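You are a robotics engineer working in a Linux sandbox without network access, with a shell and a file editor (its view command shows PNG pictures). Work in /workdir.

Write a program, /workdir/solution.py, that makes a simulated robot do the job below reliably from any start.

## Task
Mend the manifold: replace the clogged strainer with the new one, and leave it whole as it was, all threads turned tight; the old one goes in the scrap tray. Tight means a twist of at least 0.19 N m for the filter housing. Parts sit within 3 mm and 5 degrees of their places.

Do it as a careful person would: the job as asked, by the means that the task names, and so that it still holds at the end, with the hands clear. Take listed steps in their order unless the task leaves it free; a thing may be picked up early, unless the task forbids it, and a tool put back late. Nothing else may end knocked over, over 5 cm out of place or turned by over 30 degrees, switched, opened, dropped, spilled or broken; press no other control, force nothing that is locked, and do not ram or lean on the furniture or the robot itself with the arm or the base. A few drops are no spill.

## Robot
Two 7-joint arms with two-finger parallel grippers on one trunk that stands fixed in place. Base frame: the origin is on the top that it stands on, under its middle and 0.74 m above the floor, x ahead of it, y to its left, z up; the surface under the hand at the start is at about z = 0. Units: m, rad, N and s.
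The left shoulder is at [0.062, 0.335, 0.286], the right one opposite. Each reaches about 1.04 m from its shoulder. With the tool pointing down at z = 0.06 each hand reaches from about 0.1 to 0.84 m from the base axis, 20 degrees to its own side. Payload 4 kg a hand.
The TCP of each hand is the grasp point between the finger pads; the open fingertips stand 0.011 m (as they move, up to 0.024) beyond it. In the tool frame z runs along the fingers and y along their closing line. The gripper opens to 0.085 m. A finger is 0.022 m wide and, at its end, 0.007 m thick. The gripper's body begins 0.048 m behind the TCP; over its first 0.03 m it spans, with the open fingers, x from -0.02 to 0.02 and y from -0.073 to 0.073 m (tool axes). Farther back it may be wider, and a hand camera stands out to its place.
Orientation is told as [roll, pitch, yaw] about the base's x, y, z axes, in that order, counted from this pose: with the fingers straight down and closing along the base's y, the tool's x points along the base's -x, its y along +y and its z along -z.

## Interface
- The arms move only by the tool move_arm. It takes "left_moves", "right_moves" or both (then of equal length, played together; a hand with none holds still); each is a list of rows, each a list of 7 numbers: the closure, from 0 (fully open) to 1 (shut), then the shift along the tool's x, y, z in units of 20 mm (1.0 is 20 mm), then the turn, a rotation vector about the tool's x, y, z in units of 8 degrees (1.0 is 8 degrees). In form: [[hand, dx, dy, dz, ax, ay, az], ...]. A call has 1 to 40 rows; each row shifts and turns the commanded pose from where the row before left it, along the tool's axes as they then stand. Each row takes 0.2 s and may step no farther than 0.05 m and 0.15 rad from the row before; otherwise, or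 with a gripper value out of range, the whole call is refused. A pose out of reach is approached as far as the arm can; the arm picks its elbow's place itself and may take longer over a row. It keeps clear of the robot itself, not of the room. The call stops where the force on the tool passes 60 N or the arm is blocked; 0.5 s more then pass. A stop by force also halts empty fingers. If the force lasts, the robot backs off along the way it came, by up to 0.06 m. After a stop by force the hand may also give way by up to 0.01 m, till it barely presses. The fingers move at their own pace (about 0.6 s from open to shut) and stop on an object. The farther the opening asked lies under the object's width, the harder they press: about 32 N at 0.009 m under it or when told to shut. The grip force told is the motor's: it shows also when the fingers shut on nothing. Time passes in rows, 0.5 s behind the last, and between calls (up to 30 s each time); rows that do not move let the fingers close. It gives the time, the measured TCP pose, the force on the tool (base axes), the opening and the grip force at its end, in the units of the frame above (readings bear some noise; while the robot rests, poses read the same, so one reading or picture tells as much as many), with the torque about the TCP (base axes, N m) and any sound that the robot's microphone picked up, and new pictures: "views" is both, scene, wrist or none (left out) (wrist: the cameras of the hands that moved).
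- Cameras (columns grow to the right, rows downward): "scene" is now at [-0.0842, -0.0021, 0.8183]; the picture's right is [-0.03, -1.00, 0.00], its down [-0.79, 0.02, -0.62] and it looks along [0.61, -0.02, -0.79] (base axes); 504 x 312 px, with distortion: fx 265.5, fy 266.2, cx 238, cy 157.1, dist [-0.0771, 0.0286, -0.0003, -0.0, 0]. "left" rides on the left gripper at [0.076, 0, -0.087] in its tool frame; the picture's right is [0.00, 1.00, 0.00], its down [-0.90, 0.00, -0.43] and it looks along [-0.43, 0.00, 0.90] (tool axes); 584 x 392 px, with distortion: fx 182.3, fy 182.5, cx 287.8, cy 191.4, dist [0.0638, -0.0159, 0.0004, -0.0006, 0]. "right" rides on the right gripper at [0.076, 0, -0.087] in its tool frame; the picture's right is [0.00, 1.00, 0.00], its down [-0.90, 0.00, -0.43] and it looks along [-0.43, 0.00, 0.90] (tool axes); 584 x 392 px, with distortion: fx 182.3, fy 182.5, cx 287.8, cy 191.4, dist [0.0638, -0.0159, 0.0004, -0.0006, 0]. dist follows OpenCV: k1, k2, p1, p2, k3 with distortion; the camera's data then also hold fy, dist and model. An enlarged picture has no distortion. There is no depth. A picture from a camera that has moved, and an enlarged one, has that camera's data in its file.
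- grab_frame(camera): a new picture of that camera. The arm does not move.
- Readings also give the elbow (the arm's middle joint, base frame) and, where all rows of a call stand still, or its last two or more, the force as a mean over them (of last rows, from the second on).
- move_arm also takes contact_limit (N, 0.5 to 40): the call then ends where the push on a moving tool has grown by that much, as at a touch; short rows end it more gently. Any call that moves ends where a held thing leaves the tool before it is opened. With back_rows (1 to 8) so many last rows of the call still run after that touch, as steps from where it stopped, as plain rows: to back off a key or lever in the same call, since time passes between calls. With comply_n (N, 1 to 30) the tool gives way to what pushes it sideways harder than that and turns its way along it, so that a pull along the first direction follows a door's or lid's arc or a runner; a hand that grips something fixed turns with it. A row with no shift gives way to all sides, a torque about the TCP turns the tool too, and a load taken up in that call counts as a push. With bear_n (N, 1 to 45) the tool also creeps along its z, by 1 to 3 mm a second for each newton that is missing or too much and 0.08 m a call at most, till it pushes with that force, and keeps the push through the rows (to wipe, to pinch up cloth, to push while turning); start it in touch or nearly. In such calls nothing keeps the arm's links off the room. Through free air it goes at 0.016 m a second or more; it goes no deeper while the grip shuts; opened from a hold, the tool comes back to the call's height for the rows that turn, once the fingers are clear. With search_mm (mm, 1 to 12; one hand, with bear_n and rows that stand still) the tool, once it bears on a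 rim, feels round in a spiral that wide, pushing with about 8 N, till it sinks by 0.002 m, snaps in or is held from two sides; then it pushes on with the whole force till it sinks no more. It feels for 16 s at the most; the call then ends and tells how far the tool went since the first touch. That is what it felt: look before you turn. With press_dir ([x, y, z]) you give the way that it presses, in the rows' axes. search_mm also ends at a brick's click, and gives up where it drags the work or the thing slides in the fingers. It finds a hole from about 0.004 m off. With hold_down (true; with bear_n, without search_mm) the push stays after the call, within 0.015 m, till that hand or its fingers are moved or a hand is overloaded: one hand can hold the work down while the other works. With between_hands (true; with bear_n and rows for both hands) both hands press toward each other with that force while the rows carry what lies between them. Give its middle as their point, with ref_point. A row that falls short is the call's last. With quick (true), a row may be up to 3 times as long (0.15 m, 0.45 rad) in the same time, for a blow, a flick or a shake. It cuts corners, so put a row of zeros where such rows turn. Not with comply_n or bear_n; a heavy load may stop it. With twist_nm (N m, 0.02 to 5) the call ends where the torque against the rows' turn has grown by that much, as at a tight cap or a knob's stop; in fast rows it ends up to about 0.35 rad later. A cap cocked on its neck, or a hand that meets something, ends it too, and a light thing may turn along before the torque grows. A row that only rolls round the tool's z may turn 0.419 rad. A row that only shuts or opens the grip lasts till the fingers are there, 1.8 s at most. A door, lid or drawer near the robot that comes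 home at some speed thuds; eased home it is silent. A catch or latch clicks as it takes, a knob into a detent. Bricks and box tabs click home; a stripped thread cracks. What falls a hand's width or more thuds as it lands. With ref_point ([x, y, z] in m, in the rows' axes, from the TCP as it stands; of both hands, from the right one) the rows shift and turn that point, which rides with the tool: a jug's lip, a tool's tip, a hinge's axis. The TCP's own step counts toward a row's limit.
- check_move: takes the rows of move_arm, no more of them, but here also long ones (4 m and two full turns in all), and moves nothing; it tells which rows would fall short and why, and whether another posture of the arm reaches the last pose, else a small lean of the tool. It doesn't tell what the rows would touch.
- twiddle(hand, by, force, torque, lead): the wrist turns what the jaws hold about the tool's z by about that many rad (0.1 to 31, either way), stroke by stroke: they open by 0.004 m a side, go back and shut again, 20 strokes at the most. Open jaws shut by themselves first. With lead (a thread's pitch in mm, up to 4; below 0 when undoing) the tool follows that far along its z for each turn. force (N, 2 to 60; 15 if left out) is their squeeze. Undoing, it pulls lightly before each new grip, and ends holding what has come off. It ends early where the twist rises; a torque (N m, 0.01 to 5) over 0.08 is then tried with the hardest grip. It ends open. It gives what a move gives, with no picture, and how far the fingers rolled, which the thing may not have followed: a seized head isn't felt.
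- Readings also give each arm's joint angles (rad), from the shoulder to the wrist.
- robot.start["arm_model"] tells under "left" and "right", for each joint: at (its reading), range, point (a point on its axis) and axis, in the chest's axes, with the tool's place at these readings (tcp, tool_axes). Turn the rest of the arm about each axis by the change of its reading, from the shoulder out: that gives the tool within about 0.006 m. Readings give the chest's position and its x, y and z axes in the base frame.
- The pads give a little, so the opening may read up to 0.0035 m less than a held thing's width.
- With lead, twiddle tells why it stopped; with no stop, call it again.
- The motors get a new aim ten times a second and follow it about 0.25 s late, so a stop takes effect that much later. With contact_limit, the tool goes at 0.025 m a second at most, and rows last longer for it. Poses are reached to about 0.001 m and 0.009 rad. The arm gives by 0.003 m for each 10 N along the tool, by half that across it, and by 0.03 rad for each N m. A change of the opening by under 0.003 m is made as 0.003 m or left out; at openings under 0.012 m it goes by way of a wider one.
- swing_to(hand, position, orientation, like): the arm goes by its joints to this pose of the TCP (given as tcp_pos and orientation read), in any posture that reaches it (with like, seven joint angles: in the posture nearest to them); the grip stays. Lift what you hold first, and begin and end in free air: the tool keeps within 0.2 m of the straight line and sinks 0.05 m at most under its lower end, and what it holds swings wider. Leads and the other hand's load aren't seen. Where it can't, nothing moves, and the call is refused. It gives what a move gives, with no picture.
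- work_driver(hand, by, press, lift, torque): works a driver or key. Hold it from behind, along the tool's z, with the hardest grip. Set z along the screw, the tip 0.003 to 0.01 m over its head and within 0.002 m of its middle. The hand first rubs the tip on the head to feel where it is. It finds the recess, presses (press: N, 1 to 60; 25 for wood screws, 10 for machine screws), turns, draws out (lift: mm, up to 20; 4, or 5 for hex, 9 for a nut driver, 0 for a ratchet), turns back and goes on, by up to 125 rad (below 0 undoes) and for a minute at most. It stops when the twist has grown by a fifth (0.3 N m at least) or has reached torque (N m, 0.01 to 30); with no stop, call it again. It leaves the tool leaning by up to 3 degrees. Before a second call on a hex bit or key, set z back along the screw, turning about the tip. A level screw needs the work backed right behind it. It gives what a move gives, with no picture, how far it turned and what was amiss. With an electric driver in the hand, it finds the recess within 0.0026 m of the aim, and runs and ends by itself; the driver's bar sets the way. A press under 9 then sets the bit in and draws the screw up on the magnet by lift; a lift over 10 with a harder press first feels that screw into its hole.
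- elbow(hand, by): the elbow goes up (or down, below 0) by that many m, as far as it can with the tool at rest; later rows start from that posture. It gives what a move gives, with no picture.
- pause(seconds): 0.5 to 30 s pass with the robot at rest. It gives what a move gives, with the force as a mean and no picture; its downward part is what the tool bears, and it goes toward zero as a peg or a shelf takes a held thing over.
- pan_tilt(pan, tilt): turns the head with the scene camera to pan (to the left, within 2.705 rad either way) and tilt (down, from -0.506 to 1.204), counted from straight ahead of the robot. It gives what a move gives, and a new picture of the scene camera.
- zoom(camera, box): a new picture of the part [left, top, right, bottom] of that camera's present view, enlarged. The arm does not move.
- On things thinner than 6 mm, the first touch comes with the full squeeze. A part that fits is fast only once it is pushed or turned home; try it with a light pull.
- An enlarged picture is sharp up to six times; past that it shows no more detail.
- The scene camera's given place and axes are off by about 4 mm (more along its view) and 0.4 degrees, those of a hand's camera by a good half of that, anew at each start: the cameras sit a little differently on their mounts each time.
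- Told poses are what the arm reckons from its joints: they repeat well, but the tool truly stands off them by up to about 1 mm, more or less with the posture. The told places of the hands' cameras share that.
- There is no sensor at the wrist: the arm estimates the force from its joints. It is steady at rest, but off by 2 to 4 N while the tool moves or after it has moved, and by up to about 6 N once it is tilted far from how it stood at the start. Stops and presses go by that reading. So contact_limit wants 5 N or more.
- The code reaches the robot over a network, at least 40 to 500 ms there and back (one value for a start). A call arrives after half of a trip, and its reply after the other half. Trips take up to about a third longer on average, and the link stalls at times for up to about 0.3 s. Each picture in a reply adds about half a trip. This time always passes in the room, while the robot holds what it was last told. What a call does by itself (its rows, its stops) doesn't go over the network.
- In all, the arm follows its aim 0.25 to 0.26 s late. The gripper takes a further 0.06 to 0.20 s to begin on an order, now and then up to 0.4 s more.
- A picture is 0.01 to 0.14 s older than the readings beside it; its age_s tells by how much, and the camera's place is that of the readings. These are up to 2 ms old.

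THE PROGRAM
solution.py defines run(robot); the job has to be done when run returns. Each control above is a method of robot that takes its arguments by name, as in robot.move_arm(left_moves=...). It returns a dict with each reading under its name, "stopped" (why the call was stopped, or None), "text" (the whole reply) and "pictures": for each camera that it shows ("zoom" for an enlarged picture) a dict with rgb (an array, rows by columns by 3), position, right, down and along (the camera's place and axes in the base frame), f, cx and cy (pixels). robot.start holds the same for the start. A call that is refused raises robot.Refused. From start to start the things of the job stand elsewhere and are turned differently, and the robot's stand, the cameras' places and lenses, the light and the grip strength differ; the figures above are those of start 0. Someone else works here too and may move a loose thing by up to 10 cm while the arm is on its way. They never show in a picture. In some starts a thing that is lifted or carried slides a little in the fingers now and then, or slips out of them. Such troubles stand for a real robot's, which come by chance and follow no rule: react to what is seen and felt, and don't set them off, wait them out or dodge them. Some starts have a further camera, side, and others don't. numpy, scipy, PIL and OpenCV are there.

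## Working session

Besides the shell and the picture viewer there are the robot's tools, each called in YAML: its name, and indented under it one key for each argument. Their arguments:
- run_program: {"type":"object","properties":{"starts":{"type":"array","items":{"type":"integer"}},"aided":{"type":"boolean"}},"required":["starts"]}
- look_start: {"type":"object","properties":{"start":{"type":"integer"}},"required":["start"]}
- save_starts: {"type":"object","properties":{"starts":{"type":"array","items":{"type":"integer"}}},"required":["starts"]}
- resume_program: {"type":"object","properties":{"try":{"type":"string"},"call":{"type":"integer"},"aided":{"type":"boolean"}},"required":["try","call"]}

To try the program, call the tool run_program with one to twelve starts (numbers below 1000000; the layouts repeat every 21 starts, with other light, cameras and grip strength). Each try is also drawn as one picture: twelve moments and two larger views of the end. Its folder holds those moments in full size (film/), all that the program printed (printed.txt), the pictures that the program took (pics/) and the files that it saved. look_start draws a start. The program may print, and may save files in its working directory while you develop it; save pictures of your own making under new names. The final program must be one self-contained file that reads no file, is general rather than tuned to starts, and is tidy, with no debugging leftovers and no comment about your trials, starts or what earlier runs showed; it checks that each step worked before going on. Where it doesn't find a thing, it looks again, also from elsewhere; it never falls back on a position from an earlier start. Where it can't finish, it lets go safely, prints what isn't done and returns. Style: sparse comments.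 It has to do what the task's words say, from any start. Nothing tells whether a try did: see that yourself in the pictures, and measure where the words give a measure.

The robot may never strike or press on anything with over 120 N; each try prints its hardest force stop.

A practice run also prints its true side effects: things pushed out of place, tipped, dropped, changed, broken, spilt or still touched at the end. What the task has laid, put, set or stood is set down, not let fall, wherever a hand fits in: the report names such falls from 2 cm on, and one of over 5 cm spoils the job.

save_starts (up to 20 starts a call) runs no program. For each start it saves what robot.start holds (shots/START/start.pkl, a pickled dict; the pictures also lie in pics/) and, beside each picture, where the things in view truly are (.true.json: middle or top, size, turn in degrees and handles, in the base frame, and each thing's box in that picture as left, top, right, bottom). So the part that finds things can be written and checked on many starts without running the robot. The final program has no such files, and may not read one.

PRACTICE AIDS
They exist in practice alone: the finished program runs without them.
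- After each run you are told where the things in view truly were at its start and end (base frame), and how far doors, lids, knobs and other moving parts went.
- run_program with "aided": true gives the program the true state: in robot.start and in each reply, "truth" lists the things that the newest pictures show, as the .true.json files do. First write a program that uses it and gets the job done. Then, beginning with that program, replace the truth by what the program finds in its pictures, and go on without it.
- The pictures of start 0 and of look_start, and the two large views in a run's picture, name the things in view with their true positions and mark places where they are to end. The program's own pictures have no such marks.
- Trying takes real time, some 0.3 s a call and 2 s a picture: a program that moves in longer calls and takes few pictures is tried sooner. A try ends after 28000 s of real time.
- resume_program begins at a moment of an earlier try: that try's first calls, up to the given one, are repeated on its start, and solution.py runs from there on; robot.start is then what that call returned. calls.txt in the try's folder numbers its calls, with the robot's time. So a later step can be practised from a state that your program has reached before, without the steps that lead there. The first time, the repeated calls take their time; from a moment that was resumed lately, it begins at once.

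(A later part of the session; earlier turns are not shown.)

run_program:
  starts: [70,71,72,73,74,75,76,77,78,79,80,81]

```text
start 70: the program ran to its end; ended at 1020 s after 522 calls; force stops 0; side effects: none; picture: runs/030_start70/film.png
truly, at the start (base frame, m): new strainer middle [0.473, 0.12, 0.046], turned 141.0 degrees; filter housing middle [0.53, 0.0, 0.114], turned 90.0 degrees; manifold scrap top [0.55, -0.24, 0.022], turned 90.0 degrees; sprayer manifold middle [0.53, 0.0, 0.082], turned 90.0 degrees; sprayer filter board middle [0.49, 0.0, 0.016], turned 90.0 degrees; leaflet middle [0.189, 0.035, 0.133], turned 85.0 degrees; scrap tray middle [0.55, -0.24, 0.033], turned 90.0 degrees
truly, at the end (base frame, m): new strainer middle [0.53, 0.0, 0.108], turned 139.0 degrees; filter housing middle [0.53, 0.0, 0.114], turned -100.0 degrees; clogged strainer middle [0.551, -0.242, 0.05], turned 90.0 degrees; manifold scrap top [0.55, -0.24, 0.022], turned 90.0 degrees; scrap tray middle [0.55, -0.24, 0.033], turned 90.0 degrees; sprayer manifold middle [0.53, 0.0, 0.082], turned 89.0 degrees
1020 the manifold is mended

start 71: the program ran to its end; ended at 747 s after 388 calls; force stops 0; side effects: none; picture: runs/030_start71/film.png
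truly, at the start (base frame, m): new strainer middle [0.592, 0.205, 0.046], turned -34.0 degrees; filter housing middle [0.53, 0.0, 0.114], turned 90.0 degrees; manifold scrap top [0.55, -0.24, 0.022], turned 90.0 degrees; scrap tray middle [0.55, -0.24, 0.033], turned 90.0 degrees; sprayer manifold middle [0.53, 0.0, 0.082], turned 90.0 degrees; sprayer filter board middle [0.49, 0.0, 0.016], turned 90.0 degrees; leaflet middle [0.163, -0.008, 0.133], turned 91.0 degrees
truly, at the end (base frame, m): new strainer middle [0.529, -0.001, 0.108], turned -34.0 degrees; filter housing middle [0.53, 0.0, 0.114], turned -96.0 degrees; clogged strainer middle [0.551, -0.242, 0.05], turned 77.0 degrees; manifold scrap top [0.55, -0.24, 0.022], turned 90.0 degrees; scrap tray middle [0.55, -0.24, 0.033], turned 90.0 degrees; sprayer manifold middle [0.53, 0.0, 0.082], turned 90.0 degrees
747 the manifold is mended

start 72: the program ran to its end; ended at 631 s after 365 calls; force stops 0; side effects: none; picture: runs/030_start72/film.png
truly, at the start (base frame, m): new strainer middle [0.441, 0.106, 0.046], turned -177.0 degrees; filter housing middle [0.53, 0.0, 0.114], turned 90.0 degrees; manifold scrap top [0.55, -0.24, 0.022], turned 90.0 degrees; leaflet middle [0.198, 0.046, 0.133], turned 90.0 degrees; scrap tray middle [0.55, -0.24, 0.033], turned 90.0 degrees; sprayer manifold middle [0.53, 0.0, 0.082], turned 90.0 degrees; sprayer filter board middle [0.49, 0.0, 0.016], turned 90.0 degrees
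truly, at the end (base frame, m): new strainer middle [0.529, -0.001, 0.108], turned -177.0 degrees; filter housing middle [0.53, 0.0, 0.114], turned -96.0 degrees; clogged strainer middle [0.55, -0.242, 0.05], turned 90.0 degrees; manifold scrap top [0.55, -0.24, 0.022], turned 90.0 degrees; scrap tray middle [0.55, -0.24, 0.033], turned 90.0 degrees; sprayer manifold middle [0.53, 0.0, 0.082], turned 90.0 degrees
631 the manifold is mended

start 73: the program ran to its end; ended at 576 s after 323 calls; force stops 0; side effects: none; picture: runs/030_start73/film.png
truly, at the start (base frame, m): new strainer middle [0.466, 0.222, 0.046], turned -55.0 degrees; filter housing middle [0.53, 0.0, 0.114], turned 90.0 degrees; manifold scrap top [0.55, -0.24, 0.022], turned 90.0 degrees; sprayer manifold middle [0.53, 0.0, 0.082], turned 90.0 degrees; sprayer filter board middle [0.49, 0.0, 0.016], turned 90.0 degrees; leaflet middle [0.169, 0.039, 0.133], turned 92.0 degrees; scrap tray middle [0.55, -0.24, 0.033], turned 90.0 degrees
truly, at the end (base frame, m): new strainer middle [0.53, 0.001, 0.108], turned -55.0 degrees; filter housing middle [0.53, 0.0, 0.114], turned -97.0 degrees; clogged strainer middle [0.551, -0.24, 0.05], turned 90.0 degrees; manifold scrap top [0.55, -0.24, 0.022], turned 90.0 degrees; scrap tray middle [0.55, -0.24, 0.033], turned 90.0 degrees; sprayer manifold middle [0.53, 0.0, 0.082], turned 90.0 degrees
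576 the manifold is mended

start 74: the program ran to its end; ended at 591 s after 336 calls; force stops 0; side effects: none; picture: runs/030_start74/film.png
truly, at the start (base frame, m): new strainer middle [0.432, 0.083, 0.046], turned -34.0 degrees; filter housing middle [0.53, 0.0, 0.114], turned 90.0 degrees; manifold scrap top [0.55, -0.24, 0.022], turned 90.0 degrees; scrap tray middle [0.55, -0.24, 0.033], turned 90.0 degrees; sprayer manifold middle [0.53, 0.0, 0.082], turned 90.0 degrees; sprayer filter board middle [0.49, 0.0, 0.016], turned 90.0 degrees; leaflet middle [0.186, -0.045, 0.133], turned 86.0 degrees
truly, at the end (base frame, m): new strainer middle [0.53, 0.001, 0.108], turned -35.0 degrees; filter housing middle [0.53, 0.001, 0.114], turned -97.0 degrees; clogged strainer middle [0.551, -0.24, 0.05], turned 90.0 degrees; manifold scrap top [0.55, -0.24, 0.022], turned 90.0 degrees; scrap tray middle [0.55, -0.24, 0.033], turned 90.0 degrees; sprayer manifold middle [0.53, 0.001, 0.082], turned 90.0 degrees
591 the manifold is mended

start 75: the program ran to its end; ended at 570 s after 329 calls; force stops 0; side effects: none; picture: runs/030_start75/film.png
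truly, at the start (base frame, m): new strainer middle [0.649, 0.138, 0.046], turned -123.0 degrees; filter housing middle [0.53, 0.0, 0.114], turned 90.0 degrees; manifold scrap top [0.55, -0.24, 0.022], turned 90.0 degrees; scrap tray middle [0.55, -0.24, 0.033], turned 90.0 degrees; sprayer manifold middle [0.53, 0.0, 0.082], turned 90.0 degrees; sprayer filter board middle [0.49, 0.0, 0.016], turned 90.0 degrees; leaflet middle [0.182, 0.019, 0.133], turned 87.0 degrees
truly, at the end (base frame, m): new strainer middle [0.53, 0.001, 0.108], turned -123.0 degrees; filter housing middle [0.53, 0.001, 0.114], turned -96.0 degrees; clogged strainer middle [0.552, -0.241, 0.05], turned 90.0 degrees; manifold scrap top [0.55, -0.24, 0.022], turned 90.0 degrees; scrap tray middle [0.55, -0.24, 0.033], turned 90.0 degrees; sprayer manifold middle [0.53, 0.001, 0.082], turned 90.0 degrees
570 the manifold is mended

start 76: the program ran to its end; ended at 598 s after 332 calls; force stops 0; side effects: none; picture: runs/030_start76/film.png
truly, at the start (base frame, m): new strainer middle [0.498, 0.24, 0.046], turned 132.0 degrees; filter housing middle [0.53, 0.0, 0.114], turned 90.0 degrees; manifold scrap top [0.55, -0.24, 0.022], turned 90.0 degrees; scrap tray middle [0.55, -0.24, 0.033], turned 90.0 degrees; sprayer manifold middle [0.53, 0.0, 0.082], turned 90.0 degrees; leaflet middle [0.164, 0.05, 0.133], turned 90.0 degrees; sprayer filter board middle [0.49, 0.0, 0.016], turned 90.0 degrees
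truly, at the end (base frame, m): new strainer middle [0.53, 0.001, 0.108], turned 132.0 degrees; filter housing middle [0.53, 0.001, 0.114], turned -96.0 degrees; clogged strainer middle [0.55, -0.241, 0.05], turned 90.0 degrees; manifold scrap top [0.55, -0.24, 0.022], turned 90.0 degrees; scrap tray middle [0.55, -0.24, 0.033], turned 90.0 degrees; sprayer manifold middle [0.53, 0.001, 0.082], turned 90.0 degrees
598 the manifold is mended

start 77: the program ran to its end; ended at 689 s after 419 calls; force stops 0; side effects: none; picture: runs/030_start77/film.png
truly, at the start (base frame, m): new strainer middle [0.526, 0.133, 0.046], turned -174.0 degrees; filter housing middle [0.53, 0.0, 0.114], turned 90.0 degrees; manifold scrap top [0.55, -0.24, 0.022], turned 90.0 degrees; leaflet middle [0.176, -0.045, 0.133], turned 91.0 degrees; sprayer manifold middle [0.53, 0.0, 0.082], turned 90.0 degrees; sprayer filter board middle [0.49, 0.0, 0.016], turned 90.0 degrees; scrap tray middle [0.55, -0.24, 0.033], turned 90.0 degrees
truly, at the end (base frame, m): new strainer middle [0.53, 0.001, 0.108], turned -174.0 degrees; filter housing middle [0.53, 0.001, 0.114], turned -96.0 degrees; clogged strainer middle [0.552, -0.241, 0.05], turned 90.0 degrees; manifold scrap top [0.55, -0.24, 0.022], turned 90.0 degrees; scrap tray middle [0.55, -0.24, 0.033], turned 90.0 degrees; sprayer manifold middle [0.53, 0.001, 0.082], turned 90.0 degrees
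689 the manifold is mended

start 78: the program ran to its end; ended at 747 s after 392 calls; force stops 0; side effects: none; picture: runs/030_start78/film.png
truly, at the start (base frame, m): new strainer middle [0.497, 0.198, 0.046], turned -126.0 degrees; filter housing middle [0.53, 0.0, 0.114], turned 90.0 degrees; manifold scrap top [0.55, -0.24, 0.022], turned 90.0 degrees; scrap tray middle [0.55, -0.24, 0.033], turned 90.0 degrees; sprayer manifold middle [0.53, 0.0, 0.082], turned 90.0 degrees; sprayer filter board middle [0.49, 0.0, 0.016], turned 90.0 degrees; leaflet middle [0.195, 0.049, 0.133], turned 90.0 degrees
truly, at the end (base frame, m): new strainer middle [0.53, 0.0, 0.108], turned -126.0 degrees; filter housing middle [0.53, 0.0, 0.114], turned -97.0 degrees; clogged strainer middle [0.55, -0.241, 0.05], turned 90.0 degrees; manifold scrap top [0.55, -0.24, 0.022], turned 90.0 degrees; scrap tray middle [0.55, -0.24, 0.033], turned 90.0 degrees; sprayer manifold middle [0.53, 0.0, 0.082], turned 90.0 degrees
747 the manifold is mended

start 79: the program ran to its end; ended at 616 s after 328 calls; force stops 0; side effects: none; picture: runs/030_start79/film.png
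truly, at the start (base frame, m): new strainer middle [0.519, 0.129, 0.046], turned 23.0 degrees; filter housing middle [0.53, 0.0, 0.114], turned 90.0 degrees; manifold scrap top [0.55, -0.24, 0.022], turned 90.0 degrees; scrap tray middle [0.55, -0.24, 0.033], turned 90.0 degrees; leaflet middle [0.2, 0.027, 0.133], turned 90.0 degrees; sprayer manifold middle [0.53, 0.0, 0.082], turned 90.0 degrees; sprayer filter board middle [0.49, 0.0, 0.016], turned 90.0 degrees
truly, at the end (base frame, m): new strainer middle [0.53, -0.001, 0.108], turned 23.0 degrees; filter housing middle [0.529, 0.0, 0.114], turned -97.0 degrees; clogged strainer middle [0.55, -0.242, 0.05], turned 90.0 degrees; manifold scrap top [0.55, -0.24, 0.022], turned 90.0 degrees; scrap tray middle [0.55, -0.24, 0.033], turned 90.0 degrees; sprayer manifold middle [0.529, 0.0, 0.082], turned 90.0 degrees
616 the manifold is mended

start 80: the program ran to its end; ended at 715 s after 446 calls; force stops 0; side effects: none; picture: runs/030_start80/film.png
truly, at the start (base frame, m): new strainer middle [0.621, 0.177, 0.046], turned 135.0 degrees; filter housing middle [0.53, 0.0, 0.114], turned 90.0 degrees; manifold scrap top [0.55, -0.24, 0.022], turned 90.0 degrees; scrap tray middle [0.55, -0.24, 0.033], turned 90.0 degrees; sprayer manifold middle [0.53, 0.0, 0.082], turned 90.0 degrees; sprayer filter board middle [0.49, 0.0, 0.016], turned 90.0 degrees; leaflet middle [0.18, 0.007, 0.133], turned 95.0 degrees
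truly, at the end (base frame, m): new strainer middle [0.529, 0.0, 0.108], turned 135.0 degrees; filter housing middle [0.529, 0.0, 0.114], turned -104.0 degrees; clogged strainer middle [0.551, -0.241, 0.05], turned 91.0 degrees; manifold scrap top [0.55, -0.24, 0.022], turned 90.0 degrees; scrap tray middle [0.55, -0.24, 0.033], turned 90.0 degrees; sprayer manifold middle [0.529, 0.0, 0.082], turned 90.0 degrees
189 trying again: the housing slipped out of the fingers
222 trying again: the housing slipped out of the fingers
716 the manifold is mended

start 81: the program ran to its end; ended at 622 s after 362 calls; force stops 0; side effects: none; picture: runs/030_start81/film.png
truly, at the start (base frame, m): new strainer middle [0.526, 0.228, 0.046], turned 179.0 degrees; filter housing middle [0.53, 0.0, 0.114], turned 90.0 degrees; manifold scrap top [0.55, -0.24, 0.022], turned 90.0 degrees; scrap tray middle [0.55, -0.24, 0.033], turned 90.0 degrees; sprayer manifold middle [0.53, 0.0, 0.082], turned 90.0 degrees; leaflet middle [0.179, -0.051, 0.133], turned 95.0 degrees; sprayer filter board middle [0.49, 0.0, 0.016], turned 90.0 degrees
truly, at the end (base frame, m): new strainer middle [0.529, 0.0, 0.108], turned 163.0 degrees; filter housing middle [0.53, 0.0, 0.114], turned -96.0 degrees; clogged strainer middle [0.551, -0.241, 0.05], turned 90.0 degrees; manifold scrap top [0.55, -0.24, 0.022], turned 90.0 degrees; scrap tray middle [0.55, -0.24, 0.033], turned 90.0 degrees; sprayer manifold middle [0.53, 0.0, 0.082], turned 90.0 degrees
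306 trying again: the new strainer slipped out of the fingers
622 the manifold is mended
```

```bash
cd /workdir && cat dev/build.sh && dev/build.sh && cmp solution.py dev/main.py && echo CLEAN && wc -l solution.py && python3 -m py_compile solution.py && grep -n "open(\|pickle\|truth\|imwrite\|\.save(" solution.py; grep -h "glide: twist\|snug" runs/030_*/log.txt | head -60
```

```text
#!/bin/bash
# build.sh [extra files...]: main + extras -> solution.py
cd /workdir/dev && cat main.py "$@" > ../solution.py && python -m py_compile ../solution.py && echo built
built
CLEAN
1311 solution.py
 584.5 glide: twist 0.14 lag -0.001
 585.9 glide: twist -0.03 lag 0.003
 587.3 glide: twist 0.05 lag 0.002
 588.7 glide: twist 0.11 lag 0.001
 590.0 glide: twist 0.04 lag 0.003
 591.5 glide: twist 0.15 lag 0.000
 592.9 glide: twist 0.09 lag 0.004
 594.3 glide: twist 0.19 lag 0.001
 595.7 glide: twist 0.15 lag 0.004
 597.1 glide: twist 0.04 lag 0.002
 598.6 glide: twist 0.19 lag 0.001
 600.1 glide: twist 0.10 lag 0.001
 608.0 glide: twist 0.15 lag 0.004
 609.4 glide: twist 0.20 lag 0.005
 610.9 glide: twist 0.20 lag 0.004
 612.5 glide: twist 0.00 lag 0.003
 614.0 glide: twist -0.03 lag 0.005
 615.5 glide: twist 0.04 lag 0.005
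 616.9 glide: twist 0.00 lag 0.005
 618.3 glide: twist 0.16 lag 0.008
 619.8 glide: twist 0.02 lag 0.008
 621.2 glide: twist 0.06 lag 0.002
 622.8 glide: twist 0.12 lag 0.006
 624.2 glide: twist 0.02 lag 0.008
 624.2 snug: False
 657.7 glide: twist 0.15 lag 0.001
 659.2 glide: twist 0.04 lag -0.002
 660.6 glide: twist 0.06 lag 0.006
 662.1 glide: twist 0.18 lag 0.004
 663.5 glide: twist 0.02 lag 0.003
 665.0 glide: twist 0.13 lag 0.002
 666.3 glide: twist 0.03 lag 0.000
 667.7 glide: twist 0.17 lag -0.001
 669.2 glide: twist 0.13 lag -0.004
 670.7 glide: twist 0.08 lag 0.002
 672.1 glide: twist 0.25 lag -0.003
 673.4 glide: twist 0.17 lag -0.004
 686.9 glide: twist 0.04 lag 0.005
 688.3 glide: twist 0.27 lag -0.003
 689.7 glide: twist 0.22 lag 0.003
 691.1 glide: twist 0.06 lag -0.002
 692.5 glide: twist 0.08 lag 0.003
 694.0 glide: twist 0.12 lag -0.002
 695.3 glide: twist 0.33 lag 0.000
 696.8 glide: twist 0.16 lag -0.001
 698.2 glide: twist 0.09 lag 0.005
 699.6 glide: twist 0.16 lag -0.001
 701.0 glide: twist -0.04 lag 0.003
 702.4 glide: twist 0.07 lag 0.004
 702.4 snug: False
 732.1 glide: twist 0.09 lag -0.001
 733.5 glide: twist 0.09 lag -0.002
 734.9 glide: twist 0.06 lag 0.004
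 736.4 glide: twist 0.11 lag 0.002
 737.9 glide: twist -0.08 lag -0.001
 739.3 glide: twist -0.03 lag 0.000
 740.7 glide: twist 0.13 lag 0.001
 742.1 glide: twist 0.05 lag 0.003
 743.5 glide: twist 0.05 lag -0.001
 744.9 glide: twist 0.11 lag 0.004
```

```bash
cd /workdir && sed -n 1,480p dev/main.py
```

```text
"""Mend the manifold: swap the clogged strainer for the new one and close the filter up tight.

Things are found by colour in the hand cameras and measured by fitting their outlines to edges.
Each step looks, acts and checks; a part that got away is found again, stood up and used.
"""
from contextlib import suppress

import cv2
import numpy as np
from scipy.ndimage import map_coordinates
from scipy.optimize import least_squares
from scipy.spatial.transform import Rotation

UP = np.array([0.0, 0.0, 1.0])
TOOL_DOWN = np.diag([-1.0, 1.0, -1.0])

# Heights of the work (m).
BOARD_Z = 0.018
TRAY_FLOOR_Z = 0.022
PLATE_Z = 0.026
PEG_Z = 0.032
TRAY_RIM_Z = 0.048
BLOCK_Z = 0.066
THREAD_START_Z = 0.075
BOSS_Z = 0.080
STRAINER_TOP_Z = 0.135
POST_Z = 0.146
STACK_TOP_Z = 0.152
THREAD_LEAD = 0.003 / (2 * np.pi)

FULL_OPENING = 0.0852
TRAVEL_Z = 0.22
LEAFLET_X = 0.30
LEAFLET_AXES = Rotation.from_euler('y', -0.46).as_matrix()
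LOOKOUTS = [(0.50, 0.11), (0.44, 0.27), (0.60, 0.04), (0.60, 0.27)]
LEAN = np.radians(55)
LEAN_HEADING = np.radians(75)
TIGHT_NM = 0.25
GRID = np.stack(np.meshgrid(np.arange(0.25, 0.8, 0.002), np.arange(-0.45, 0.45, 0.002), indexing='ij'), -1)


class Mishap(Exception):
    """A step went wrong and can be tried again."""


class Crowded(Mishap):
    def __init__(self, part):
        super().__init__(f'there is no room to handle the {part.name}')
        self.part = part


class Unfinished(Exception):
    """A step can't be done."""


# ---------------------------------------------------------------- geometry

def length(v):
    return float(np.linalg.norm(v))


def unit(v):
    return np.asarray(v, float) / length(v)


def wrap(angle):
    return (angle + np.pi) % (2 * np.pi) - np.pi


def ramp(x, zero, one):
    return np.clip((x - zero) / (one - zero), 0, 1)


def at(point, z):
    return np.array([point[0], point[1], z])


def spin(vector):
    return cv2.Rodrigues(np.asarray(vector, float))[0]


def level_towards(heading):
    return np.array([np.cos(heading), np.sin(heading), 0.0])


def heading_of(v):
    return np.arctan2(v[1], v[0])


def frame_along(axis):
    x = unit(np.cross([0, 1, 0] if abs(axis[1]) < 0.9 else [1, 0, 0], axis))
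    return np.column_stack([x, np.cross(axis, x), axis])


def tool_axes(angles):
    return Rotation.from_euler('xyz', angles).as_matrix() @ TOOL_DOWN


def box(xs, ys, zs):
    return np.array([[x, y, z] for x in xs for y in ys for z in zs], float)


def turned(profile, n=72):
    a = np.linspace(0, 2 * np.pi, n, endpoint=False)
    return np.vstack([np.c_[r * np.cos(a), r * np.sin(a), np.full(n, z)] for r, z in profile])


def fingertip(opening):
    """How far the fingertips reach beyond the TCP."""
    return 0.024 - 2.5 * (opening - 0.013) ** 2


def finger_points(opening, side):
    inner, tip = opening / 2, fingertip(opening)
    pad = np.linspace(-0.011, 0.011, 5)
    return np.vstack([box(pad, (inner, inner + 0.0075), (tip, tip - 0.007)),
                      box(pad, (inner, inner + 0.018), (tip - 0.014, tip - 0.026, tip - 0.038)),
                      box((-0.02, 0, 0.02), (inner + 0.015, inner + 0.035), (-0.035, -0.048))]) * [1, side, 1]


WRIST_POINTS = np.vstack([box((-0.02, 0, 0.02), np.linspace(-0.03, 0.03, 5), (-0.048,)),
                          box((0.055, 0.075, 0.097), np.linspace(-0.05, 0.05, 7), (-0.076, -0.11)),
                          turned([(0.048, -z) for z in np.arange(0.08, 0.32, 0.03)], 12)])


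def hand_points(opening):
    return np.vstack([finger_points(opening, 1), finger_points(opening, -1), WRIST_POINTS])


def gap(points, solids, floor=-np.inf):
    """Least distance of the points from the floor and from (centre, axes, half sizes, is round) solids."""
    gaps = [points[:, 2].min() - floor]
    for centre, axes, half, is_round in solids:
        local = np.abs((points - centre) @ axes)
        if is_round:
            local = np.c_[np.hypot(local[:, 0], local[:, 1]), np.zeros(len(local)), local[:, 2]]
        beyond = local - half
        gaps.append((np.linalg.norm(np.maximum(beyond, 0), axis=1) + np.minimum(beyond.max(1), 0)).min())
    return min(gaps)


# ---------------------------------------------------------------- seeing

# Arguments: the logarithms of red/green, blue/green and green, each less the board's.
COLOURS = {
    'red': lambda r, b, g: ramp(r + 0.7 * b, 0.05, 0.6) * ramp(r, -0.05, 0.1),
    'blue': lambda r, b, g: ramp(b, 0.05, 0.95),
    'teal': lambda r, b, g: ramp(r, -0.28, -0.42) * ramp(b, 0.7, 0.55),
    'yellow': lambda r, b, g: ramp(b, -0.35, -0.65),
    'black': lambda r, b, g: (np.interp(g, (-0.9, -0.3, 0.2), (1, 0.75, 0)) * ramp(b, -0.1, 0.22) * ramp(b, 0.7, 0.55)
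                              * ramp(r, -0.45, -0.33) * ramp(r, 0.3, 0.1)),
    'beige': lambda r, b, g: ramp(b, 0.02, 0.18) * ramp(b, 0.44, 0.32) * ramp(r, -0.02, -0.12) * ramp(g, -0.8, -0.4),
}


class Shape:
    """A coloured solid with the area it covers from above; place and attitude are as last seen."""

    def __init__(self, name, colour, points, area):
        self.name, self.colour, self.points, self.area = name, colour, points, area
        self.size = np.linalg.norm(points, axis=1).max()
        self.centre, self.axes = None, np.eye(3)

    def onto_surface(self, points):
        return points


class Part(Shape):
    """A loose part turned from a (radius, height) profile. The fingers reach down it by its bite."""

    def __init__(self, name, colour, profile, bite, seat_z, reversible=False):
        self.radii, self.heights = np.transpose(profile)
        self.radius, self.half = self.radii.max(), self.heights.max()
        super().__init__(name, colour, turned(profile), 4 * self.radius * self.half)
        self.bite, self.seat_z, self.reversible = bite, seat_z, reversible
        self.blocked = []  # places where handling it has not worked since it was last set down

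    def onto_surface(self, points):
        points[:, :2] *= (np.interp(points[:, 2], self.heights, self.radii) / np.hypot(*points[:, :2].T))[:, None]
        return points

    def put(self, centre, axis):
        self.centre, self.axes = np.array(centre, float), frame_along(axis)

    @property
    def axis(self):
        return self.axes[:, 2]

    @property
    def standing(self):
        return self.axis[2] > 0.85

    def extent(self, axis, way=UP):
        along = min(abs(axis @ way), 1)
        return self.half * along + self.radius * np.sqrt(1 - along ** 2)

    @property
    def foot(self):
        return self.centre[2] - self.extent(self.axis)


class View:
    """An undistorted picture with its camera's place."""

    def __init__(self, picture, board, mount_error):
        self.rgb = cv2.GaussianBlur(picture['rgb'].astype(np.float32), (0, 0), 1.0)
        self.f, self.middle = picture['f'], np.array([picture['cx'], picture['cy']])
        self.told = np.array(picture['position']), np.column_stack([picture[k] for k in ('right', 'down', 'along')])
        self.correct(mount_error)
        log = np.log(self.rgb + 6)
        tones = np.dstack([log[..., 0] - log[..., 1], log[..., 2] - log[..., 1], log[..., 1]])
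        self.board = np.median(tones.reshape(-1, 3), 0) if board is None else board
        self.tones = tones - self.board
        self.clear = np.ones(self.rgb.shape[:2], np.float32)
        self.likenesses = {}

    def correct(self, error):
        place, axes = self.told
        self.place, self.axes = place + axes @ error[:3], axes @ spin(error[3:])

    def project(self, points):
        p = (np.atleast_2d(points) - self.place) @ self.axes
        return self.middle + self.f * p[:, :2] / np.maximum(p[:, 2:], 0.005)

    def ray(self, pixel):
        return unit(self.axes @ np.append((pixel - self.middle) / self.f, 1))

    def on_level(self, pixel, z):
        ray = self.ray(pixel)
        return self.place + ray * (z - self.place[2]) / min(ray[2], -1e-3)

    def likeness(self, colour):
        if colour not in self.likenesses:
            self.likenesses[colour] = COLOURS[colour](*np.moveaxis(self.tones, 2, 0)).astype(np.float32)
        return self.likenesses[colour]

    def silhouette(self, points):
        hull = cv2.convexHull(np.clip(self.project(points), -5000, 5000).round().astype(np.int32))
        return cv2.fillConvexPoly(np.zeros(self.clear.shape, np.uint8), hull, 1) > 0

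    def hide(self, points):
        self.clear[self.silhouette(points)] = 0

    def patches(self, shape, z, sieves=(0.05, 0.12, 0.12), level=0.62):
        """Patches that could be the shape at height z, likeliest first, as (point, outline, mask)."""
        mask = (self.likeness(shape.colour) * self.clear > level).astype(np.uint8)
        width = np.sqrt(min(shape.area, 0.004)) * self.f / abs(self.place[2] - z)
        for step, share in zip((cv2.MORPH_OPEN, cv2.MORPH_CLOSE, cv2.MORPH_OPEN), sieves):
            kernel = cv2.getStructuringElement(cv2.MORPH_ELLIPSE, (2 * int(min(share * width, 30)) + 1,) * 2)
            mask = cv2.morphologyEx(mask, step, kernel)
        found = []
        for contour in cv2.findContours(mask, cv2.RETR_EXTERNAL, cv2.CHAIN_APPROX_SIMPLE)[0]:
            hull = cv2.convexHull(contour)
            outline = np.float32([self.on_level(pixel, z)[:2] for pixel in hull[:, 0]])
            share = cv2.contourArea(outline) / shape.area
            if 0.25 < share < 3.5:
                patch = cv2.fillConvexPoly(np.zeros_like(mask), hull, 1) > 0
                point = self.on_level(np.mean(np.nonzero(patch), 1)[::-1], z)
                found.append((abs(np.log(share)), point, outline, patch))
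        return [patch[1:] for patch in sorted(found, key=lambda patch: patch[0])]

    def nearest_patch(self, shape, point, levels=(0.62, 0.42)):
        found = [(length(patch[0] - point) + 0.04 * rank, patch) for rank, level in enumerate(levels)
                 for patch in self.patches(shape, point[2], level=level)]
        return min(found, key=lambda entry: entry[0])[1] if found else None

    def bare_board(self):
        """Which cells of the grid show nothing but the board."""
        cells = np.c_[GRID.reshape(-1, 2), np.full(GRID[..., 0].size, BOARD_Z)]
        pixels = self.project(cells).reshape(GRID.shape).astype(np.float32)
        tones, clear = (cv2.remap(image, pixels, None, cv2.INTER_LINEAR) for image in (self.tones, self.clear))
        detail = np.abs(cv2.GaussianBlur(tones, (0, 0), 1) - cv2.GaussianBlur(tones, (0, 0), 3)).sum(2)
        return (clear > 0.99) & (detail < 0.05) & (abs(tones[..., 0]) < 0.15) & (abs(tones[..., 1] + 0.065) < 0.135)

    def shows_bore(self, centre, axis, radius):
        """Whether the end face at that place has a hole in its middle."""
        def shade(radii):
            ring = centre + turned([(r * radius, 0) for r in radii], 24) @ frame_along(axis).T
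            return map_coordinates(np.log(self.rgb.sum(2) + 18), self.project(ring).T[::-1], order=1)
        return np.median(shade((0.68, 0.78))) - np.percentile(shade((0.1, 0.25, 0.4)), 20) > 0.25

    def edges(self, shape, axes, centre, reach, count=140):
        """Pairs points of the shape's outline with the picture's edges within reach (pixels) of them."""
        pixels = self.project(centre + shape.points @ axes.T)
        ring = cv2.convexHull(pixels.astype(np.float32), returnPoints=False)[:, 0]
        ring = np.append(ring, ring[0])
        sides = np.diff(pixels[ring], axis=0)
        lengths = np.linalg.norm(sides, axis=1) + 1e-9
        ends = np.cumsum(lengths)
        marks = (np.arange(count) + 0.5) * ends[-1] / count
        i = np.searchsorted(ends, marks)
        back = ((ends[i] - marks) / lengths[i])[:, None]
        points = shape.onto_surface(shape.points[ring[i]] * back + shape.points[ring[i + 1]] * (1 - back))
        normals = sides[i] @ [[0, -1], [1, 0]] / lengths[i, None]
        pixels = self.project(centre + points @ axes.T)

        band = 4
        steps = np.arange(-reach - band, reach + band + 1)
        lines = (pixels[:, None] + steps[:, None] * normals[:, None]).transpose(2, 0, 1)[::-1]
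        like, clear = (np.lib.stride_tricks.sliding_window_view(map_coordinates(image, lines, order=1), 2 * band + 1, 1)
                       for image in (self.likeness(shape.colour), self.clear))
        colours = np.sqrt([map_coordinates(self.rgb[..., k], lines, order=1) for k in range(3)])
        seen = clear.min(2) > 0.99
        fall = (like[..., :band - 1].mean(2) - like[..., band + 2:].mean(2)) * seen
        score = np.maximum(fall, 0) * np.linalg.norm(np.gradient(colours, axis=2), axis=0)[:, band:-band]
        best, row = score.argmax(1), np.arange(count)
        near = np.clip(best[:, None] + [-1, 0, 1], 0, 2 * reach)
        weights = score[row[:, None], near] ** 4 + 1e-12
        offsets = (near * weights).sum(1) / weights.sum(1) - reach
        found = fall[row, best] > 0.12
        return points[found], (pixels + offsets[:, None] * normals)[found], normals[found], seen[:, reach].sum()


def refine(model, spread, reaches=(32, 18, 10, 6, 5)):
    """Fits outlines to edges. model(x) yields (view, shape, axes, centre); spread is how far x may stray.

    Returns x and the share of the visible outline that lies on an edge.
    """
    spread = np.asarray(spread, float)
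    x = np.zeros(len(spread))
    for reach in reaches:
        marks = [view.edges(shape, axes, centre, reach) for view, shape, axes, centre in model(x * spread)]

        def errors(x):
            gaps = [((view.project(centre + points @ axes.T) - found) * normals).sum(1)
                    for (view, _, axes, centre), (points, found, normals, _) in zip(model(x * spread), marks)]
            return np.concatenate(gaps + [2 * x])

        def loss(squares):
            # Stray edge points count for little; straying from the start counts in full.
            rho = np.array([np.log1p(squares), 1 / (1 + squares), -1 / (1 + squares) ** 2])
            rho[:, -len(x):] = squares[-len(x):], np.ones(len(x)), np.zeros(len(x))
            return rho

        fit = least_squares(errors, x, loss=loss, f_scale=reach / 5, max_nfev=15)
        x = fit.x
    hits = np.sum(np.abs(fit.fun[:-len(x)]) < 2.5)
    return x * spread, hits / max(sum(mark[3] for mark in marks), 50 * len(marks))


def fit_pose(views, shape, axes, centre, shift, turn, frame=np.eye(3)):
    """Refines a pose, which may shift and turn by about so much along and about the frame's axes."""
    def pose(x):
        return spin(frame @ x[3:]) @ axes, centre + frame @ x[:3]

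    x, quality = refine(lambda x: [(view, shape, *pose(x)) for view in views], [*shift, *turn])
    return *pose(x), quality


def any_pose(views, patches, part):
    """Tries the part in all attitudes where the lines of sight to its patches meet."""
    across = [np.eye(3) - np.outer(*[unit(patch[0] - view.place)] * 2) for view, patch in zip(views, patches)]
    centre = np.linalg.solve(sum(across), sum(a @ view.place for a, view in zip(across, views)))

    def overlap(axis):
        masks = [view.silhouette(centre + part.points @ frame_along(axis).T) & (view.clear > 0) for view in views]
        return sum((mask & patch[2]).sum() / (mask | patch[2]).sum() for mask, patch in zip(masks, patches))

    def best_of(guesses, *earlier):
        fits = [fit_pose(views, part, frame_along(axis * way), place, [0.01] * 3, [0.3, 0.3, 0], frame_along(axis))
                for axis, place in guesses for way in ((1,) if part.reversible else (1, -1))]
        return max(*earlier, *fits, key=lambda fit: fit[2])

    lying = [level_towards(heading) for heading in np.arange(0, 3.1, 0.17)]
    leaning = [np.sin(lean) * level_towards(heading) + np.cos(lean) * UP
               for lean in (0.4, 0.8, 1.2) for heading in np.arange(0, 6.2, 0.52)]
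    best = best_of([(UP, centre), (UP, centre - UP * 0.3 * part.half)]
                   + [(axis, centre) for group in (lying, leaning) for axis in sorted(group, key=overlap)[-2:]])
    if best[2] < 0.8 and part.colour == 'black':
        # A dark patch may have run together with shade or print, and be too long.
        axis = level_towards(heading_of(best[0][:, 2]))
        low = views[0].on_level(views[0].project(best[1])[0], BOARD_Z + part.radius)
        best = best_of([(axis, low + axis * share * part.half) for share in (-1.2, -0.6, 0, 0.6, 1.2)], best)
    return best


# ---------------------------------------------------------------- moving

class Link:
    """Calls the robot and keeps its latest readings and the sounds it heard."""

    def __init__(self, robot):
        self.robot, self.readings, self.sounds = robot, dict(robot.start), ''

    def __call__(self, control, **arguments):
        try:
            reply = getattr(self.robot, control)(**arguments)
        except self.robot.Refused as refusal:
            raise Mishap(f'{control} was refused: {refusal}')
        self.readings.update(reply)
        self.sounds += str(reply.get('heard') or '')
        return reply


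class Hand:
    def __init__(self, link, name):
        self.link, self.name = link, name
        self.side = 1 if name == 'left' else -1
        self.shoulder = np.array([0.062, 0.335 * self.side])
        self.closure, self.part = 0.0, None
        self.aim, self.aim_angles = self.pos, self.angles
        self.camera = link.readings['pictures'][name]
        self.camera_place = self.axes.T @ (self.camera['position'] - self.pos)
        self.camera_axes = self.axes.T @ np.column_stack([self.camera[k] for k in ('right', 'down', 'along')])
        self.mount_error, self.board = np.zeros(6), None
        self.load_axes = self.load_centre = self.load_width = None

    def read(self, key):
        return self.link.readings[f'{self.name}_{key}']

    @property
    def pos(self):
        return np.array(self.read('tcp_pos'))

    @property
    def angles(self):
        """Roll, pitch and yaw, the yaw counted on through the wrist's whole range."""
        roll, pitch, yaw = self.read('orientation')
        rough = self.side * (2.4 - self.read('joint angles')[6])
        return np.array([roll, pitch, rough + wrap(yaw - rough)])

    @property
    def axes(self):
        return tool_axes(self.angles)

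    @property
    def opening(self):
        return self.read('gripper_width')

    @property
    def bite(self):
        """How far the fingers reach down the held part."""
        return fingertip(self.opening) - self.load_centre[2] + self.part.extent(self.load_axes[:, 2])

    def angles_of(self, axes):
        """The angles of these tool axes, with the yaw in the wrist's range, or None."""
        roll, pitch, yaw = Rotation.from_matrix(axes @ TOOL_DOWN).as_euler('xyz')
        yaw = 2.2 * self.side + wrap(yaw - 2.2 * self.side)
        return np.array([roll, pitch, yaw]) if -0.45 < yaw * self.side < 4.8 else None

    def reaches(self, point):
        return length(point[:2] - self.shoulder) < 0.71 and point[1] * self.side > -0.14

    def lookout(self, point):
        """A place near the point over which the hand can hover."""
        out = np.clip(point[:2], (LEAFLET_X + 0.1, -0.42), (0.66, 0.42)) - self.shoulder
        return self.shoulder + out * min(1, 0.69 / length(out))

    def play(self, rows, **options):
        for i in range(0, len(rows), 40):
            moves = [[self.closure, *map(float, row)] for row in rows[i:i + 40]]
            stopped = self.link('move_arm', **{self.name + '_moves': moves}, **options)['stopped']
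            if stopped:
                break
        if stopped or length(self.pos - self.aim) > 0.0015 or length(self.angles - self.aim_angles) > 0.02:
            self.aim, self.aim_angles = self.pos, self.angles
        if self.part and (self.opening < self.load_width - 0.007 or 'left the tool' in str(stopped)):
            part, self.part = self.part, None
            raise Mishap(f'the {part.name} slipped out of the fingers')
        if self.part:
            self.follow_load()
        return stopped

    def glide(self, pos, angles, step=0.03, turn=0.14, **options):
        """Heads straight for a pose and tells whether it was stopped."""
        shift, swing = pos - self.aim, angles - self.aim_angles
        n = int(max(length(shift) / step, np.abs(swing).sum() / turn)) + 1
        frames = [tool_axes(self.aim_angles + swing * i / n) for i in range(n + 1)]
        rows = [[*(a.T @ shift / n / 0.02), *(Rotation.from_matrix(a.T @ b).as_rotvec() / np.radians(8))]
                for a, b in zip(frames, frames[1:])]
        self.aim, self.aim_angles = pos, angles
        return bool(self.play(rows + [[0] * 6], **options))

    def move(self, pos=None, angles=None, step=0.03, turn=0.14):
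        pos = self.aim if pos is None else np.array(pos, float)
        angles = self.aim_angles if angles is None else np.array(angles, float)
        for slack in (0.003, 0.01):
            if self.glide(pos, angles, step, turn):
                break
            if length(self.pos - pos) < slack and length(self.angles - angles) < 10 * slack:
```

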